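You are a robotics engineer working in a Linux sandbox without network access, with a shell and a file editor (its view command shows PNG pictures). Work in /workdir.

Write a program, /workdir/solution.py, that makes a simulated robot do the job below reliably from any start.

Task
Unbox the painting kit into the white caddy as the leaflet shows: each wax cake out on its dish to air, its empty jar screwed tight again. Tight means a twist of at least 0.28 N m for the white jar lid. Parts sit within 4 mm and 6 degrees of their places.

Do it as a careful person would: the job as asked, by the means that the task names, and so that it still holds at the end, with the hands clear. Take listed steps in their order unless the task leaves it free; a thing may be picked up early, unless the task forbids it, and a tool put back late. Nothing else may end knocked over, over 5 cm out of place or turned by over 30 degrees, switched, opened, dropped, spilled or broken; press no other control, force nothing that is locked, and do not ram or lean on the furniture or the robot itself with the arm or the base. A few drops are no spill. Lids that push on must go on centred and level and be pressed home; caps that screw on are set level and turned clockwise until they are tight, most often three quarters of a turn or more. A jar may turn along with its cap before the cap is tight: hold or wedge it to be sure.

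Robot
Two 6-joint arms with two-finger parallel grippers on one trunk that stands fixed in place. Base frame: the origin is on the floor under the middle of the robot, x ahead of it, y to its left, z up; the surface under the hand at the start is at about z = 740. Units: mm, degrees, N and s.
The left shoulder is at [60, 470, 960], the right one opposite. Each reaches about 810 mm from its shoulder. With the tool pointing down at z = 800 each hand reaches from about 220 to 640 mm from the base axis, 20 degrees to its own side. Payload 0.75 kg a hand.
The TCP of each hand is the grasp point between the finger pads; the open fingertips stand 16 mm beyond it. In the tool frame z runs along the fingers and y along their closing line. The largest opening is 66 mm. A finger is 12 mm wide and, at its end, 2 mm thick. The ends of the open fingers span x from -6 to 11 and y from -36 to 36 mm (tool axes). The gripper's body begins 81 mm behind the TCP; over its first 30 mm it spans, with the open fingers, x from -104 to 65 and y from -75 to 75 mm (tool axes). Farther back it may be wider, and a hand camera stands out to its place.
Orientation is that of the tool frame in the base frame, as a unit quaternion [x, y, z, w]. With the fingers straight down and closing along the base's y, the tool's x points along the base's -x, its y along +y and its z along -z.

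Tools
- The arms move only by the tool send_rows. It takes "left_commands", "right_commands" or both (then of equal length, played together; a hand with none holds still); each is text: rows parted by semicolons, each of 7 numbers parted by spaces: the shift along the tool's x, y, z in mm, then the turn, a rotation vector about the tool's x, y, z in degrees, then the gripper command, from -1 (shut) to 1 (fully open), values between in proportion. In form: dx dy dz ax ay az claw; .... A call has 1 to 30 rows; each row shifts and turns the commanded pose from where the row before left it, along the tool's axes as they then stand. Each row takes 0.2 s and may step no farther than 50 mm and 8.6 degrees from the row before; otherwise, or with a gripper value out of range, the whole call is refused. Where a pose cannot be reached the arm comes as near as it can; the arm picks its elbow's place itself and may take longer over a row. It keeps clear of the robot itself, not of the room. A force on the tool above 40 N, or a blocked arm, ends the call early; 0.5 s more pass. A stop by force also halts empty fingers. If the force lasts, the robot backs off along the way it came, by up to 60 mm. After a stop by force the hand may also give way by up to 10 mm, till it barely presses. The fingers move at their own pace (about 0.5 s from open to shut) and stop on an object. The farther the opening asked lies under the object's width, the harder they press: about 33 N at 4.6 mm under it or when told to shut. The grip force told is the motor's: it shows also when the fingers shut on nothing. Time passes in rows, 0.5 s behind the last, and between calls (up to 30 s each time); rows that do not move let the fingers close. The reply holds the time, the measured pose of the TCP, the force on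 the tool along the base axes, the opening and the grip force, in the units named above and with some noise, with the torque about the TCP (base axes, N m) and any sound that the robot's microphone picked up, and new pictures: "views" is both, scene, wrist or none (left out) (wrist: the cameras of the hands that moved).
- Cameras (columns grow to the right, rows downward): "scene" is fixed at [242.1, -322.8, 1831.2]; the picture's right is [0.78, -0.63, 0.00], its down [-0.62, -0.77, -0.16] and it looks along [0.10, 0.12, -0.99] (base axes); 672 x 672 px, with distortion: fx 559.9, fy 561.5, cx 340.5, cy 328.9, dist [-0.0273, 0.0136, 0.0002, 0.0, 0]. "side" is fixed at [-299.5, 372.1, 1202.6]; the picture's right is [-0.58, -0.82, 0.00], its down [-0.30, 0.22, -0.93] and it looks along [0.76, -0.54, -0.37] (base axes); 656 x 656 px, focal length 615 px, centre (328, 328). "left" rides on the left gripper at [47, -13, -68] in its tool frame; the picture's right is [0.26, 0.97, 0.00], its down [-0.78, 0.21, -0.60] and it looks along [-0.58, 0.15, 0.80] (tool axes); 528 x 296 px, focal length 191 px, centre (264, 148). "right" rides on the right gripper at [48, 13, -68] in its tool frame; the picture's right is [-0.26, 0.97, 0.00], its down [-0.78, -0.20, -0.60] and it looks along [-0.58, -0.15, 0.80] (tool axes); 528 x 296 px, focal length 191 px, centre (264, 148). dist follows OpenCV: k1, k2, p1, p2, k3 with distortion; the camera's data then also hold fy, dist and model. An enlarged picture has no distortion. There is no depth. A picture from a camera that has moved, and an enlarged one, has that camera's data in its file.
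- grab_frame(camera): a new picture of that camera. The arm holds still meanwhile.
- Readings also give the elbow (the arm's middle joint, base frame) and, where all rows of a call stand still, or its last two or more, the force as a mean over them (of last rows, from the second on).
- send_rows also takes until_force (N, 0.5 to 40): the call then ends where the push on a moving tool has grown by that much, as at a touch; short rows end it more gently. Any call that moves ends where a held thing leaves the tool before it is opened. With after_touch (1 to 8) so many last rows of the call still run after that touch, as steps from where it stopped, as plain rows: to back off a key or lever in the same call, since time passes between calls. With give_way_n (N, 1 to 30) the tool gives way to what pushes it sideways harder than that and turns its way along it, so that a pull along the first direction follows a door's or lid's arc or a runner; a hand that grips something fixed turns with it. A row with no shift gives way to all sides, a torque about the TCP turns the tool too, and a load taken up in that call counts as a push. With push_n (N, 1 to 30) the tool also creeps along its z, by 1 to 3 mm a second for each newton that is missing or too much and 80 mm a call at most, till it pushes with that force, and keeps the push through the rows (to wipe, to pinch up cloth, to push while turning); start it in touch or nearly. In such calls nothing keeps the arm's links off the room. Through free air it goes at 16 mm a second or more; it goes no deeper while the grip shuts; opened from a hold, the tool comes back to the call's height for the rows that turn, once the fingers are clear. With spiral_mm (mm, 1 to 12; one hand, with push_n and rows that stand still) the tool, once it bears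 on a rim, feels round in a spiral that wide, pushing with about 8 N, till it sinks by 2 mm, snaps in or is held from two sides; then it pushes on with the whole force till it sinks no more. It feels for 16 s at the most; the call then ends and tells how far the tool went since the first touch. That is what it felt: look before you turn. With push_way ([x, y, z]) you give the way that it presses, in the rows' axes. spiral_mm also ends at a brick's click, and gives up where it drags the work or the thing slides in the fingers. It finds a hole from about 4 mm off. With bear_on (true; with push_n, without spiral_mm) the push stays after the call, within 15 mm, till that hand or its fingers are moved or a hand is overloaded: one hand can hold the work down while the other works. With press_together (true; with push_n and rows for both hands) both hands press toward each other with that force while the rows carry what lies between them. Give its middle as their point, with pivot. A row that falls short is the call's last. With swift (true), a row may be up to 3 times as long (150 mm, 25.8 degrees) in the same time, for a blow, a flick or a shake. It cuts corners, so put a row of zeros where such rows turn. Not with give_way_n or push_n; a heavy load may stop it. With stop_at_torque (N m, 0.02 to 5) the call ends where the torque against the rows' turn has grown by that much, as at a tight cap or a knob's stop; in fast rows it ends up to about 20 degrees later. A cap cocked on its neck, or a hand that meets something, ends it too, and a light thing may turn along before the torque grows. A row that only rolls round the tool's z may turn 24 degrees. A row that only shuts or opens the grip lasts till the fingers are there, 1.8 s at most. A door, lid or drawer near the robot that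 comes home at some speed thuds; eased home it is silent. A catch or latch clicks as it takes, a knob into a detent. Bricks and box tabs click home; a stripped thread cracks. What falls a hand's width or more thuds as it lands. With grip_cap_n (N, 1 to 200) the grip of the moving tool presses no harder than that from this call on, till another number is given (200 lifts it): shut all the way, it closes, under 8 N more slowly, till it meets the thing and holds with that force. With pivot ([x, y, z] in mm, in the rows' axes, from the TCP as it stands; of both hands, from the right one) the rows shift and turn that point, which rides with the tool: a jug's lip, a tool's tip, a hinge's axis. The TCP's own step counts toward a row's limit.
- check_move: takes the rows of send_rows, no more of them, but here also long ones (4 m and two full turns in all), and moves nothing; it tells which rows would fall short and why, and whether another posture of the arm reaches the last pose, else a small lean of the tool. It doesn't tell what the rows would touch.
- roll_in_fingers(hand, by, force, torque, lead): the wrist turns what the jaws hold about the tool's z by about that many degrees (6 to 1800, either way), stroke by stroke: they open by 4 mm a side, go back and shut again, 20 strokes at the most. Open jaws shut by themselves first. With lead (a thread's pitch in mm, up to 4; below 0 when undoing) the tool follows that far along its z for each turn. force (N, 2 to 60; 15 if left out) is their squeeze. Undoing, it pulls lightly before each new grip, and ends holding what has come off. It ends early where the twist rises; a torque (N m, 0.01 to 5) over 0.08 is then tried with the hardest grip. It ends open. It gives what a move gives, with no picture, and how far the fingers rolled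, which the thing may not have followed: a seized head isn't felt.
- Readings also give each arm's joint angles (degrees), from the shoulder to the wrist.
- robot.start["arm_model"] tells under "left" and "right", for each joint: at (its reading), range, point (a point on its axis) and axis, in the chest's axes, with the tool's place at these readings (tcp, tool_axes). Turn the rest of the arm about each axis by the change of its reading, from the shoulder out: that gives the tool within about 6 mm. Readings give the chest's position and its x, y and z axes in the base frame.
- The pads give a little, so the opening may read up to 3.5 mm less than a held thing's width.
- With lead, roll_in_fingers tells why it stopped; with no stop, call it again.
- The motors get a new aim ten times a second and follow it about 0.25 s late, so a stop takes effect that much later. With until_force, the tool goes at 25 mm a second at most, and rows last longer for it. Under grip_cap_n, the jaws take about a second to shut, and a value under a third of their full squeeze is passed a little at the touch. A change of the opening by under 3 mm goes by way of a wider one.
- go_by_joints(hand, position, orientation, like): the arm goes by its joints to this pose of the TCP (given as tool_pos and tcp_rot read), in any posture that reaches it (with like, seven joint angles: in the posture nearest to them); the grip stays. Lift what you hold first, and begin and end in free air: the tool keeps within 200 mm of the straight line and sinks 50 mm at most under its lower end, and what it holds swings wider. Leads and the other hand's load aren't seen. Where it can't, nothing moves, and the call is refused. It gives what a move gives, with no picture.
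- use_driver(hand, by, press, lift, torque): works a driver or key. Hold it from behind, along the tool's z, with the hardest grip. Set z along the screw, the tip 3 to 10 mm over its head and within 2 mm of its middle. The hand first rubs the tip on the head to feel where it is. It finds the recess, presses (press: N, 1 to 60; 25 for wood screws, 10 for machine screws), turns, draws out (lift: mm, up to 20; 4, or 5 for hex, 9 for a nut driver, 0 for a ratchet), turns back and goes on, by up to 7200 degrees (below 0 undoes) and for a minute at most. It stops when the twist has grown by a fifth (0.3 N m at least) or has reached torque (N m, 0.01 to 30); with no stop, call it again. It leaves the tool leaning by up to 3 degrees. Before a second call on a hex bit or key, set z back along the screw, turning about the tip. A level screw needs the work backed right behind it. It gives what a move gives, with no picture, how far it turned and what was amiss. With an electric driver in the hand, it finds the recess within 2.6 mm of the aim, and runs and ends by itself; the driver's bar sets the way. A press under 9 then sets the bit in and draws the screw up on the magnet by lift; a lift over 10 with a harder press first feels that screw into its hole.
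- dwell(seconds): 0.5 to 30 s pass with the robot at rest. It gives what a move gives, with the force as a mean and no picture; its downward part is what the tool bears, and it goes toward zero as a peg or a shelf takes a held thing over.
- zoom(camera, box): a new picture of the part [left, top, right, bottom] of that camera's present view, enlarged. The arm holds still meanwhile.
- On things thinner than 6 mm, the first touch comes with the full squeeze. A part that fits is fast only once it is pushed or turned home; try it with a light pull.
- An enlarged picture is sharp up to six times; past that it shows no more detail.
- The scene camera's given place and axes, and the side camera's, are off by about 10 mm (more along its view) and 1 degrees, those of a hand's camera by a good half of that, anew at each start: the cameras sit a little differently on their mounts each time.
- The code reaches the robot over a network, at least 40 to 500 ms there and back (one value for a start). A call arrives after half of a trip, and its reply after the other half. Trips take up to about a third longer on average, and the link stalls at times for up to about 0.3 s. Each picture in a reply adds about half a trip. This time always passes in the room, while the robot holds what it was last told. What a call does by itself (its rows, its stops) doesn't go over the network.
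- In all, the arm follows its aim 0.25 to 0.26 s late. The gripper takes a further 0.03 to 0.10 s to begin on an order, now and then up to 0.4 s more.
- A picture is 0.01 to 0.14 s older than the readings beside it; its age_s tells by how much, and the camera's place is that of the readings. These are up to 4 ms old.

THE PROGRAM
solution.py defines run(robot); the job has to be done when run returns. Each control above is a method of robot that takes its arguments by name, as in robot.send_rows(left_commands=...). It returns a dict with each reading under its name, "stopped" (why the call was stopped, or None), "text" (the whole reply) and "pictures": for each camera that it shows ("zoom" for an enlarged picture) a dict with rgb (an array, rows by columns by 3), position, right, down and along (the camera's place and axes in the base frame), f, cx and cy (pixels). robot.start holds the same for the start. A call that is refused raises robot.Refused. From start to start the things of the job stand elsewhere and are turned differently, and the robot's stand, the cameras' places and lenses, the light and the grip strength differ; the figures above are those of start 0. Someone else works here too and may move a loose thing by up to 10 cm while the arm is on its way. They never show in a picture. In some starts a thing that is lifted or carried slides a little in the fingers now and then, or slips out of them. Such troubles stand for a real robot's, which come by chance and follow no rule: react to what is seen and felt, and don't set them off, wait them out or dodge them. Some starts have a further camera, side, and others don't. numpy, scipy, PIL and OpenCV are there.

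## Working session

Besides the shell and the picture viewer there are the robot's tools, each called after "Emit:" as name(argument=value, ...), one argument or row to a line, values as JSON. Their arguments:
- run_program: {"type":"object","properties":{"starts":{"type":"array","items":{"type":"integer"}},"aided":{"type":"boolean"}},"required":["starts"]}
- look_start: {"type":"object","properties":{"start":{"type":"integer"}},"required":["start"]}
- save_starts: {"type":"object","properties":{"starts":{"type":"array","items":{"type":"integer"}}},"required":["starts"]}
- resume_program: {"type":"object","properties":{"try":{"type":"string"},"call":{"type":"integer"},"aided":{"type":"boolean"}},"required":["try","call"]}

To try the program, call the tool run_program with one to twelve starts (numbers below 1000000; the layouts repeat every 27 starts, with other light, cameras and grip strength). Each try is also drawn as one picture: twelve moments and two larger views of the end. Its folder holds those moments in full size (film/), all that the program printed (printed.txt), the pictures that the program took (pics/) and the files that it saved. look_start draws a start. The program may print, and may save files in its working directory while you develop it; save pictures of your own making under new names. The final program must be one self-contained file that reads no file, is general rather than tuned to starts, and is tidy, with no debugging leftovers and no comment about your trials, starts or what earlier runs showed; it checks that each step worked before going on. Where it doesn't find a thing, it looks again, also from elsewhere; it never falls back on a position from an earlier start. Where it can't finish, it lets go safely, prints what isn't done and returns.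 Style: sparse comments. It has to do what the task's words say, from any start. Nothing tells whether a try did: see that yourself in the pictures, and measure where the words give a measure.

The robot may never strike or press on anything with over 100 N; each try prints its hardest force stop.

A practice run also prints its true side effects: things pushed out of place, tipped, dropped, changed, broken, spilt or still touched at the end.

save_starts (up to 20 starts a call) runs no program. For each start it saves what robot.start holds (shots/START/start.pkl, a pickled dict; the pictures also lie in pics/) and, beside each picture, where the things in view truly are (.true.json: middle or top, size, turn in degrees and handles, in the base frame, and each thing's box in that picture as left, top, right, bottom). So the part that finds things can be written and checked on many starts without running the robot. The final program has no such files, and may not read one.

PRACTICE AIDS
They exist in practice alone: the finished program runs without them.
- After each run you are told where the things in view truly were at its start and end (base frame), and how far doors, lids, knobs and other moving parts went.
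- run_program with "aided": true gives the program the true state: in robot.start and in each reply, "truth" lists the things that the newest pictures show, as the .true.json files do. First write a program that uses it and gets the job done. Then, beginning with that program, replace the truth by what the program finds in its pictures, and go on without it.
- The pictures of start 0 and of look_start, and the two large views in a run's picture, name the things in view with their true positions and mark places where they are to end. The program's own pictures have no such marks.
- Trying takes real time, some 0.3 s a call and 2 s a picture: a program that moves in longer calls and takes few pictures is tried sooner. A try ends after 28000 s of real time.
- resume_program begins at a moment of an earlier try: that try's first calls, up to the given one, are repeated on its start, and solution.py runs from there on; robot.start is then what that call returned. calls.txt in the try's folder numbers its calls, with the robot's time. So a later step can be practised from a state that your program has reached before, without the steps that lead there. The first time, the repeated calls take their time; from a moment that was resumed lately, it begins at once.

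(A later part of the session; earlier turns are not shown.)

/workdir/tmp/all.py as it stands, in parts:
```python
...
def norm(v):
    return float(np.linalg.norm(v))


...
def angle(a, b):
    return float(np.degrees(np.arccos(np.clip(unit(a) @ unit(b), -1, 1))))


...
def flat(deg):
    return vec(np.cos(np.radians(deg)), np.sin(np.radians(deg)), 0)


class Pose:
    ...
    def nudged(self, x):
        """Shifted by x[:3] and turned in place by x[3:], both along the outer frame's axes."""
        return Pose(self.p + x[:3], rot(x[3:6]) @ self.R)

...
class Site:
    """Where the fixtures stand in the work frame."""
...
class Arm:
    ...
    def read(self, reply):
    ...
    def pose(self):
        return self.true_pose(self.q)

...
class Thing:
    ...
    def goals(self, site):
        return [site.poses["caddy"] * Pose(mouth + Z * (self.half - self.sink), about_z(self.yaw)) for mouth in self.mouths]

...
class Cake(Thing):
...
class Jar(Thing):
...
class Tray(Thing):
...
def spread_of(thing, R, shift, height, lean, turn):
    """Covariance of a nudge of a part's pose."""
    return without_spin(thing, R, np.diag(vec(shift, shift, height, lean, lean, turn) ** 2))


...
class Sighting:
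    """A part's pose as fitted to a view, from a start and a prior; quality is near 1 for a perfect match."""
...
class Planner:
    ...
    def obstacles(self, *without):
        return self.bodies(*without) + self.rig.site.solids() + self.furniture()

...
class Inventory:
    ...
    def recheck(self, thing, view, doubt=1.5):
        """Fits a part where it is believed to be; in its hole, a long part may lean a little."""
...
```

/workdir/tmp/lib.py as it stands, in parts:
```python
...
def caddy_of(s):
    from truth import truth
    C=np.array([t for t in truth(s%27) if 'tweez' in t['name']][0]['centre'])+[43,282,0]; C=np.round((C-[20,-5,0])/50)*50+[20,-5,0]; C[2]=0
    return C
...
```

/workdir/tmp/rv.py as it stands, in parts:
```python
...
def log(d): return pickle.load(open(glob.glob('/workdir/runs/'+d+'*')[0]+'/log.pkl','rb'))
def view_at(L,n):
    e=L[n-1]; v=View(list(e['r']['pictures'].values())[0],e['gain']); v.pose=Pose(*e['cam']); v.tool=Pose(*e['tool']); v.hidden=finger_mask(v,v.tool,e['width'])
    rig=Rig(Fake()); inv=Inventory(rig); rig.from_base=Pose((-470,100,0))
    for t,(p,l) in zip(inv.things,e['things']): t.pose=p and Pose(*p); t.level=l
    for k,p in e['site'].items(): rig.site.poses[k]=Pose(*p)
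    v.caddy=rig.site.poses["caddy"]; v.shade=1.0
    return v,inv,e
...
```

View /workdir/tmp/m.png

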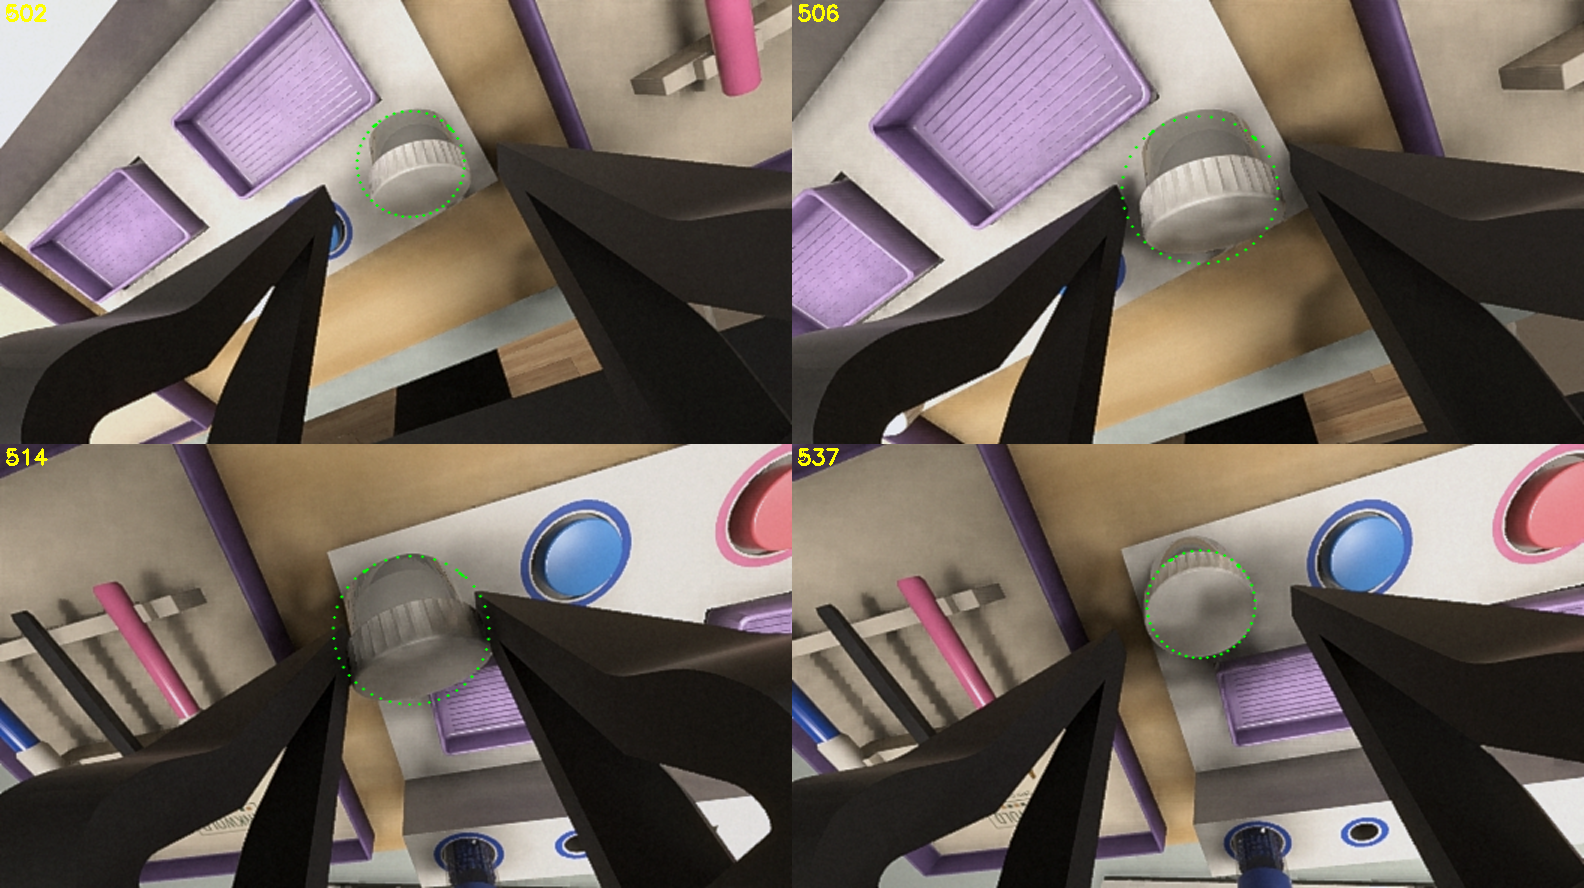

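```bash
cd /workdir && cat > tmp/t57.py <<'E'
# views of jars / trays / cakes that lie near their goals
exec(open('/workdir/tmp/rv.py').read().split("if __name__")[0])
import os
B=[]
T=[Cake("pink"), Cake("blue"), Jar(), Jar(), Tray(), Tray()]
for d in sorted(glob.glob('runs/02[5-9]*')+glob.glob('runs/03[3-9]*')):
    if not os.path.exists(d+'/log.pkl'): continue
    L=pickle.load(open(d+'/log.pkl','rb')); C=caddy_of(int(d.split('start')[1]))
    for n,e in enumerate(L,1):
        if e.get('sights') and e['load'] is None and 'things' in e and e['r'].get('truth'):
            i=e['sights'][0][0]
            if i<6 and e['things'][i][0] and min(norm(g.p-e['things'][i][0][0]) for g in T[i].goals(Site()))<18:
                e['r']['pictures']={k:p for k,p in e['r']['pictures'].items()}; B.append((d[5:],n,C,e))
pickle.dump(B,open('tmp/homes.pkl','wb')); print(len(B))
E
python3 tmp/t57.py; cat > tmp/t58.py <<'E'
exec(open('/workdir/tmp/rv.py').read().split("if __name__")[0])
import time
B=pickle.load(open('tmp/homes.pkl','rb')); kind=sys.argv[1]; R=[]; t0=time.time()
for d,n,C,e in B:
    i=e['sights'][0][0]
    if ('cake','jar','tray')[i//2]!=kind: continue
    v,inv,e=view_at([e],1); th=inv.things[i]
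    key={'jar':'wax jar','lilac tray':'tray','wax cake':'cake'}.get(th.noun,th.noun)
    c=[t for t in e['r']['truth'] if key in t['name'] and 'lid' not in t['name'] and (not th.colour or th.colour in t['name'])]
    if not c: continue
    t=min(c,key=lambda t:norm(np.array(t['centre'])-C-th.pose.p))
    lev=inv.recheck(th,v); goal=min(th.goals(inv.rig.site),key=lambda g:norm(g.p-th.pose.p)); around=inv.planner.obstacles(th)
    if kind=='tray':
        starts=[goal.nudged(np.r_[2.5*flat(a),0,0,0]+np.r_[0,0,2.5,-lean*flat(a+90)]) for a,lean in ((90,3.3),(270,3.3),(0,6),(180,6))]; sp=(1.5,0.3,0.4,1.5)
    elif kind=='jar':
        starts=[goal.nudged(np.r_[0,0,rise,lean*flat(a)]) for lean,rise in ((14,4),(28,6),(42,8)) for a in range(0,360,45)]; sp=(3,1.5,6,3)
    else:
        starts=[goal.nudged(np.r_[3*flat(a),0,0,0]+np.r_[0,0,2,-8*flat(a+90)]) for a in range(0,360,60)]; sp=(1.5,0.3,1,1)
    S=[Sighting(th,v,around,s,spread_of(th,s.R,*sp),2*sp[0]) for s in starts]; b=max(S,key=lambda s:s.evidence)
    R.append((b.evidence/max(lev.evidence,1),d,n,t['tilt'],t['centre'][2],lev.quality,lev.evidence,b.quality,b.evidence,angle(b.pose.R[:,2],Z),b.pose.p-np.array(t['centre'])+C))
R.sort(key=lambda r:-r[0]); print(len(R),'%.0fs'%(time.time()-t0))
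for k,r in enumerate(R):
    if k<12 or r[3]>1: print('%d: x%.2f %s %d true tilt %d z %d | level q%.2f ev%.0f | cocked q%.2f ev%.0f lean %.0f err %s'%(k,*r[:-1],r[-1].round(1)))
E
(python3 tmp/t58.py tray > tmp/o1.txt; python3 tmp/t58.py cake >> tmp/o1.txt) & python3 tmp/t58.py jar; wait; cat tmp/o1.txt
```

```text
304
100 33s
0: x2.84 034_start124 506 true tilt 44 z 779 | level q0.53 ev19 | cocked q0.81 ev54 lean 43 err [-1.7  0.5  0.7]
1: x2.02 034_start124 502 true tilt 44 z 779 | level q0.62 ev27 | cocked q0.81 ev54 lean 44 err [-1.7  0.5  0. ]
2: x1.73 034_start124 537 true tilt 25 z 777 | level q0.74 ev34 | cocked q0.90 ev60 lean 24 err [0.6 0.5 1.7]
3: x1.63 027_start33 115 true tilt 17 z 776 | level q0.78 ev37 | cocked q0.93 ev60 lean 16 err [0.1 0.9 0.5]
4: x1.30 034_start130 224 true tilt 0 z 771 | level q0.82 ev40 | cocked q0.94 ev51 lean 8 err [-1.8  0.2  3.8]
5: x1.28 033_start81 145 true tilt 0 z 771 | level q0.75 ev31 | cocked q0.82 ev40 lean 17 err [-1.1 -2.3  3.9]
6: x1.26 025_start29 319 true tilt 0 z 771 | level q0.79 ev34 | cocked q0.85 ev42 lean 12 err [-0.2  2.2  3.9]
7: x1.25 028_start49 224 true tilt 0 z 771 | level q0.79 ev41 | cocked q0.87 ev51 lean 6 err [-1.   1.4  3.7]
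8: x1.18 034_start126 131 true tilt 0 z 771 | level q0.87 ev44 | cocked q0.89 ev52 lean 7 err [-1.8  0.7  4.6]
9: x1.14 027_start33 166 true tilt 0 z 771 | level q0.97 ev44 | cocked q0.97 ev50 lean 10 err [0.1 1.8 3.7]
10: x1.14 028_start46 162 true tilt 0 z 771 | level q0.97 ev44 | cocked q0.97 ev50 lean 18 err [-1.9  2.4  3.1]
11: x1.14 028_start51 188 true tilt 0 z 771 | level q0.97 ev44 | cocked q0.97 ev50 lean 11 err [-1.9  1.6  3.4]
21: x1.09 028_start53 173 true tilt 6 z 773 | level q0.87 ev44 | cocked q0.84 ev48 lean 8 err [-0.9 -0.6  1.9]
43: x1.02 029_start56 298 true tilt 6 z 773 | level q0.97 ev50 | cocked q0.92 ev51 lean 8 err [0.6 0.4 1.8]
103 8s
0: x1.62 033_start85 240 true tilt 3 z 771 | level q0.62 ev43 | cocked q0.91 ev70 lean 3 err [-0.5  0.1 -0.4]
1: x1.12 034_start124 284 true tilt 3 z 771 | level q0.84 ev54 | cocked q0.91 ev60 lean 3 err [ 2.3 -1.5 -0.5]
2: x1.07 033_start83 409 true tilt 0 z 768 | level q0.86 ev58 | cocked q0.91 ev62 lean 6 err [-0.6 -0.2  2.5]
3: x1.06 034_start124 288 true tilt 3 z 771 | level q0.89 ev89 | cocked q0.93 ev94 lean 3 err [ 1.9 -1.  -0.4]
4: x1.03 029_start56 546 true tilt 0 z 768 | level q0.86 ev54 | cocked q0.89 ev56 lean 6 err [-1.4  0.7  2.6]
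5: x1.02 027_start33 241 true tilt 0 z 768 | level q0.92 ev69 | cocked q0.93 ev71 lean 6 err [-0.7  0.2  2.3]
6: x1.01 027_start33 191 true tilt 0 z 768 | level q0.90 ev55 | cocked q0.89 ev56 lean 3 err [-0.1 -0.1  2.4]
7: x1.01 034_start126 209 true tilt 0 z 768 | level q0.90 ev56 | cocked q0.89 ev57 lean 3 err [-0.2 -0.2  2.4]
8: x1.01 026_start35 226 true tilt 0 z 768 | level q0.83 ev61 | cocked q0.87 ev62 lean 6 err [-1.3 -0.1  2.7]
9: x1.01 034_start118 199 true tilt 0 z 768 | level q0.92 ev72 | cocked q0.94 ev73 lean 6 err [0.1 0.4 2.3]
10: x1.01 027_start46 191 true tilt 0 z 768 | level q0.86 ev50 | cocked q0.87 ev51 lean 6 err [-1.1  0.   2.5]
11: x1.01 025_start37 174 true tilt 0 z 768 | level q0.85 ev55 | cocked q0.86 ev55 lean 6 err [-0.5 -0.3  2.4]
101 8s
0: x1.32 025_start35 42 true tilt 0 z 766 | level q0.93 ev32 | cocked q0.96 ev42 lean 8 err [ 1.5 -0.1  2. ]
1: x1.29 034_start111 42 true tilt 0 z 766 | level q0.74 ev22 | cocked q0.88 ev28 lean 8 err [ 2. -2.  2.]
2: x1.26 027_start50 58 true tilt 0 z 766 | level q0.88 ev32 | cocked q0.95 ev40 lean 8 err [0.7 0.1 1.9]
3: x1.26 028_start53 66 true tilt 0 z 766 | level q0.88 ev32 | cocked q0.94 ev40 lean 8 err [0.6 0.4 2. ]
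4: x1.26 029_start54 66 true tilt 0 z 766 | level q0.90 ev29 | cocked q0.89 ev36 lean 8 err [0.7 0.1 2. ]
5: x1.26 028_start49 37 true tilt 0 z 766 | level q0.91 ev25 | cocked q0.89 ev31 lean 8 err [ 0.1 -0.2  2. ]
6: x1.26 028_start51 86 true tilt 0 z 766 | level q0.94 ev34 | cocked q0.96 ev43 lean 8 err [ 0.9 -0.2  2. ]
7: x1.24 027_start48 54 true tilt 0 z 766 | level q0.87 ev28 | cocked q0.94 ev35 lean 8 err [0.6 0.3 2. ]
8: x1.24 029_start55 48 true tilt 0 z 766 | level q0.94 ev34 | cocked q0.95 ev42 lean 8 err [ 1.1 -0.2  2. ]
9: x1.23 025_start37 55 true tilt 0 z 766 | level q0.88 ev32 | cocked q0.93 ev40 lean 8 err [ 0.9 -0.1  2. ]
10: x1.23 028_start49 96 true tilt 0 z 766 | level q0.91 ev28 | cocked q0.92 ev34 lean 8 err [ 0.7 -1.   2. ]
11: x1.23 029_start79 61 true tilt 0 z 766 | level q0.88 ev32 | cocked q0.93 ev40 lean 8 err [0.4 0.4 2. ]
```

```bash
cd /workdir; wc -l src/*.py; ls runs | tail -12
```

```text
   173 src/a_geom.py
   196 src/b_edges.py
   169 src/c_model.py
   106 src/d_kin.py
   348 src/e_arm.py
    95 src/f_overhead.py
   229 src/g_things.py
   165 src/h_detect.py
   277 src/i_plan.py
   186 src/j_survey.py
   350 src/k_handling.py
   298 src/l_jars.py
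   109 src/m_job.py
    12 src/z_main.py
  2713 total
033_start87
033_start88
033_start90
033_start93
034_start111
034_start118
034_start123
034_start124
034_start125
034_start126
034_start130
034_start132
```

```bash
cd /workdir; cat src/j_survey.py
```

```text
# ---------------------------------------------------------------- keeping track of where everything is

FOREIGN_CELL = 4.0
ZONE = np.mgrid[-225:226:2.5, -480:481:2.5, BOARD:BOARD + 1].reshape(3, -1).T


def misplacement(thing, pose, goal):
    """How far a part is from a goal: sideways, in height, and in angle."""
    turn = abs(wrap(heading(goal.R.T @ pose.R[:, 0]), thing.period)) if thing.period else 0.0
    at = Z * (thing.sink - thing.half)
    return vec(norm((pose(at) - goal(at))[:2]), abs(pose.p[2] - goal.p[2]), max(angle(pose.R[:, 2], Z), turn))


class Inventory:
    def __init__(self, rig):
        self.rig, self.overhead = rig, Overhead(rig)
        self.things = [Cake("pink"), Cake("blue"), Jar(), Jar(), Tray(), Tray(), Tube("pink"), Tube("blue"),
                       Pen("pink"), Pen("blue"), Tweezers()]
        self.planner, self.zone, self.decoys = Planner(rig, self.things), ZONE, []

    def note(self, thing, sighting):
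        thing.pose, thing.level = sighting.pose, sighting.level

    def lose(self, thing):
        """Takes a part as missing, and the place where it seemed to be as one that may deceive."""
        self.decoys.append((thing.name, thing.pose.p))
        thing.pose, thing.placed = None, False

    def places_near(self, point, reach):
        return self.zone[np.linalg.norm((self.zone - point)[:, :2], axis=1) < reach]

    def is_home(self, thing):
        at_goal = any((misplacement(thing, thing.pose, goal) < (3, 2.5, thing.slant)).all() for goal in thing.goals(self.rig.site))
        return at_goal and (not isinstance(thing, Jar) or thing.tight)

    def shows_caddy(self, view, share):
        edges = self.rig.site.edges(view, ["caddy"], 4)
        weight, seen = match_edges(view, edges, 1.5)[2:] if len(edges) else (np.zeros(0), np.zeros(0))
        return (weight > 0.3).sum() > max(share * seen.sum(), 25)

    def caddy_stands(self, view):
        """Whether the caddy is still where it is believed to be, by a hand's view or else from above."""
        return self.shows_caddy(view, 0.65) or self.shows_caddy(self.overhead.close_up(self.rig.site.poses["caddy"](DECK * Z), 170), 0.28)

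    def look(self, arm):
        """A view of the hand's camera, placed by the fixtures."""
        bodies = [t.body(arm.pose * arm.hold if t is arm.load else None) for t in self.things if t.pose is not None]
        self.rig.site.clutter = sum(bodies, Solids())
        return arm.look()

    def finder(self, view, point, *without):
        finder = Finder(view, self.rig.site, point)
        for thing in self.things:
            if thing.pose is not None and thing not in without and norm(thing.pose.p - point) < norm(view.pose.p - point) + 100:
                finder.add(thing)
        return finder

    def recheck(self, thing, view, doubt=1.5):
        """Fits a part where it is believed to be; in its hole, a long part may lean a little."""
        slack = (doubt, 0.5, 0.5, 1.5 * doubt) if thing.level else (1.5 * doubt, 2.5, 3, 4)
        around, starts, sunk = self.planner.obstacles(thing), [thing.pose], thing.sink > 20 and self.is_home(thing)
        if sunk and thing.long:
            slack, mouth = (doubt, 0.5, 1.2, 3), Pose(thing.pose(Z * (thing.sink - thing.half)))
            starts += [mouth.nudged(np.r_[0, 0, 0, 3 * flat(a)]) * mouth.inv() * thing.pose for a in range(0, 360, 90)]
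        best = max((Sighting(thing, view, around, s, spread_of(thing, s.R, *slack), 2 * doubt, thing.level) for s in starts),
                   key=lambda s: s.evidence + 2 * (s.start is thing.pose))
        if sunk and thing.colour and (best.quality > 0.45 or (best.shown < 0.3 and best.tint > 0.7)):
            best.quality = max(best.quality, 0.8)
        return best

    def seek(self, thing, view, reach):
        """The best fit of a part within reach of where it is believed to be."""
        best = self.recheck(thing, view)
        if best.quality > 0.75 and best.level:
            return best
        finder, axis, found = self.finder(view, thing.pose.p, thing), thing.pose.R[:, 2], []
        if not best.level and not finder.is_propped(thing, best.pose):
            best.quality, best.evidence = best.quality - 0.25, 0.6 * best.evidence
        if best.quality > 0.75:
            return best
        lean = min(thing.leans, key=lambda a: abs(a - angle(axis, Z)))
        for a in {lean, 180 - lean} & set(thing.leans):
            R = swing(axis, about_z(heading(axis)) @ about_y(a) @ Z) @ thing.pose.R
            found.append(finder.sight(thing, Pose(finder.resting(thing, thing.pose.p, R)[0], R), True, 6))
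        if not thing.level:
            found.append(finder.sight(thing, thing.pose, False, 6))
        if max(s.quality for s in found + [best]) < 0.65:
            found += finder.find(thing, self.places_near(thing.pose.p, reach), 6)

        def merit(s):
            doubts = thing.level, not finder.is_propped(thing, s.pose), finder.overlap(thing, s.pose) > finder.overlap(thing, thing.pose) + 2.5
            return s.quality - 0.3 * (s.evidence < 1.15 * best.evidence + 2) - (not s.level) * vec(0.1, 0.25, 0.25) @ doubts

        other = max(found, key=merit)
        return other if merit(other) > best.quality + 0.03 else best

    def review_neighbours(self, thing, view):
        for other in self.things:
            if other is not thing and other.pose is not None and not other.placed and norm(other.pose.p - thing.pose.p) < 90:
                sighting = self.seek(other, view, 15)
                if sighting.quality > 0.6 and sighting.shown > 0.6:
                    self.note(other, sighting)

    def track_fixtures(self, view):
        site = self.rig.site
        for name in ("caddy", "left carton", "right carton"):
            pose = site.poses[name]
            e = site.edges(view, [name]).moved(pose.inv())

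            def fit_from(start, reaches):
                return fit_edges(lambda x: [(view, e.moved(pose * planar(*x)), None, True)], start, vec(30, 30, 8), reaches)

            fit = max((fit_from(np.zeros(3), r) for r in ((3, 2, 2), (14, 8, 4, 2, 2))), key=lambda f: f.count)
            if fit.share < 0.6:
                starts = np.mgrid[-96:97:16, -96:97:16, 0:1].reshape(3, -1).T
                fit = fit_from(max((fit_from(s, (16, 6)) for s in starts), key=lambda f: f.count).x, (16, 12, 8, 4, 2, 2))
            if fit.share > 0.5 and norm(fit.x * (1, 1, 3)) > 0.8:
                site.poses[name] = pose * planar(*fit.x)
                for thing in self.things:
                    if thing.placed and name == "caddy":
                        thing.pose = site.poses[name] * pose.inv() * thing.pose

    def survey(self):
        """Finds every part in the view from above, both arms being parked; gives the sunk parts that do not show well."""
        view, first = self.overhead.mosaic(), self.planner.foreign is None
        if first:
            self.overhead.refine(view)
        self.track_fixtures(view)
        view.caddy, unclear = self.rig.site.poses["caddy"], []
        things = [t for t in self.things if all(t is not arm.load for arm in self.rig.arms.values())]
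        for thing in things:
            if thing.pose is not None:
                sighting = self.recheck(thing, view)
                if sighting.quality < 0.5 and sighting.shown > 0.3 or norm(sighting.pose.p - thing.pose.p) > 3:
                    if thing.placed and thing.sink > 20:
                        unclear.append(thing)
                    else:
                        thing.pose = None
                elif sighting.quality > 0.7 and thing.level and thing.sink < 20 and not thing.placed:
                    self.note(thing, sighting)
        lost_jars = [t for t in things if isinstance(t, Jar) and t.pose is None]
        for jar in lost_jars:
            jar.tight = all(j.tight for j in lost_jars)
        for thing in things:
            for goal in self.planner.free_goals(thing) if thing.pose is None and not thing.long else ():
                sighting = Sighting(thing, view, self.planner.obstacles(), goal, spread_of(thing, goal.R, 1, 1, 1, 1), 2, True)
                if sighting.quality > 0.6:
                    self.note(thing, sighting)
        finder = self.finder(view, DECK * Z)
        for kind in (Tray, Pen, Tube, Cake, Tweezers, Jar):
            found = {}
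            for thing in things:
                if isinstance(thing, kind) and thing.pose is None:
                    if thing.name not in found:
                        found[thing.name] = self.search(finder, thing)
                    if found[thing.name]:
                        self.note(thing, found[thing.name].pop(0))
                        finder.add(thing)
        for thing in things:
            thing.placed = thing.pose is not None and self.is_home(thing) and (thing.placed or not thing.long)
        self.planner.foreign = self.foreign_map(view, finder.around)
        if first:
            self.zone = ZONE[self.planner.within_foreign(ZONE) < -4]
        return unclear

    def search(self, finder, thing):
        """The believable sightings of a missing part, the best first."""
        twins = [t.pose.p for t in self.things if t.name == thing.name and t.pose is not None]
        found = [s for s in finder.search(thing, self.zone) if all(norm(s.pose.p - p) > 12 for p in twins)]
        for s in found:
            s.quality -= 0.1 * sum(name == thing.name and norm(s.pose.p - p) < 12 for name, p in self.decoys)
        return sorted((s for s in found if s.quality > 0.55), key=lambda s: -s.quality)

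    def foreign_map(self, view, known):
        """For each spot round the board, how deep it lies within things that are neither the table nor the kit."""
        grid = np.mgrid[-FIELD[0]:FIELD[0]:FOREIGN_CELL, -FIELD[1]:FIELD[1]:FOREIGN_CELL, TABLE:TABLE + 1].transpose(1, 2, 3, 0)[:, :, 0]
        uv = view.project(grid)
        light = np.log(cv2.GaussianBlur(view.img.mean(2), (0, 0), 1.2) + 10)
        sharp = cv2.blur((np.hypot(*np.gradient(light)) > 0.022).astype(np.float32), (9, 9))
        odd = (view.sample(uv, sharp) > 0.2) & (grid[..., 0] > -200) & (view.sample(uv, cv2.blur(view.hidden, (25, 25))) == 0)
        odd[odd] = ~known[known.half[:, 2] < 65].hides(grid[odd] + 3 * Z, view.pose.p, -9)
        labels = ndimage.label(ndimage.binary_dilation(odd, iterations=2))[0]
        odd &= np.bincount(labels.ravel())[labels] > 150
        return FOREIGN_CELL * (ndimage.distance_transform_edt(ndimage.distance_transform_edt(~odd) < 16) - 16)
```

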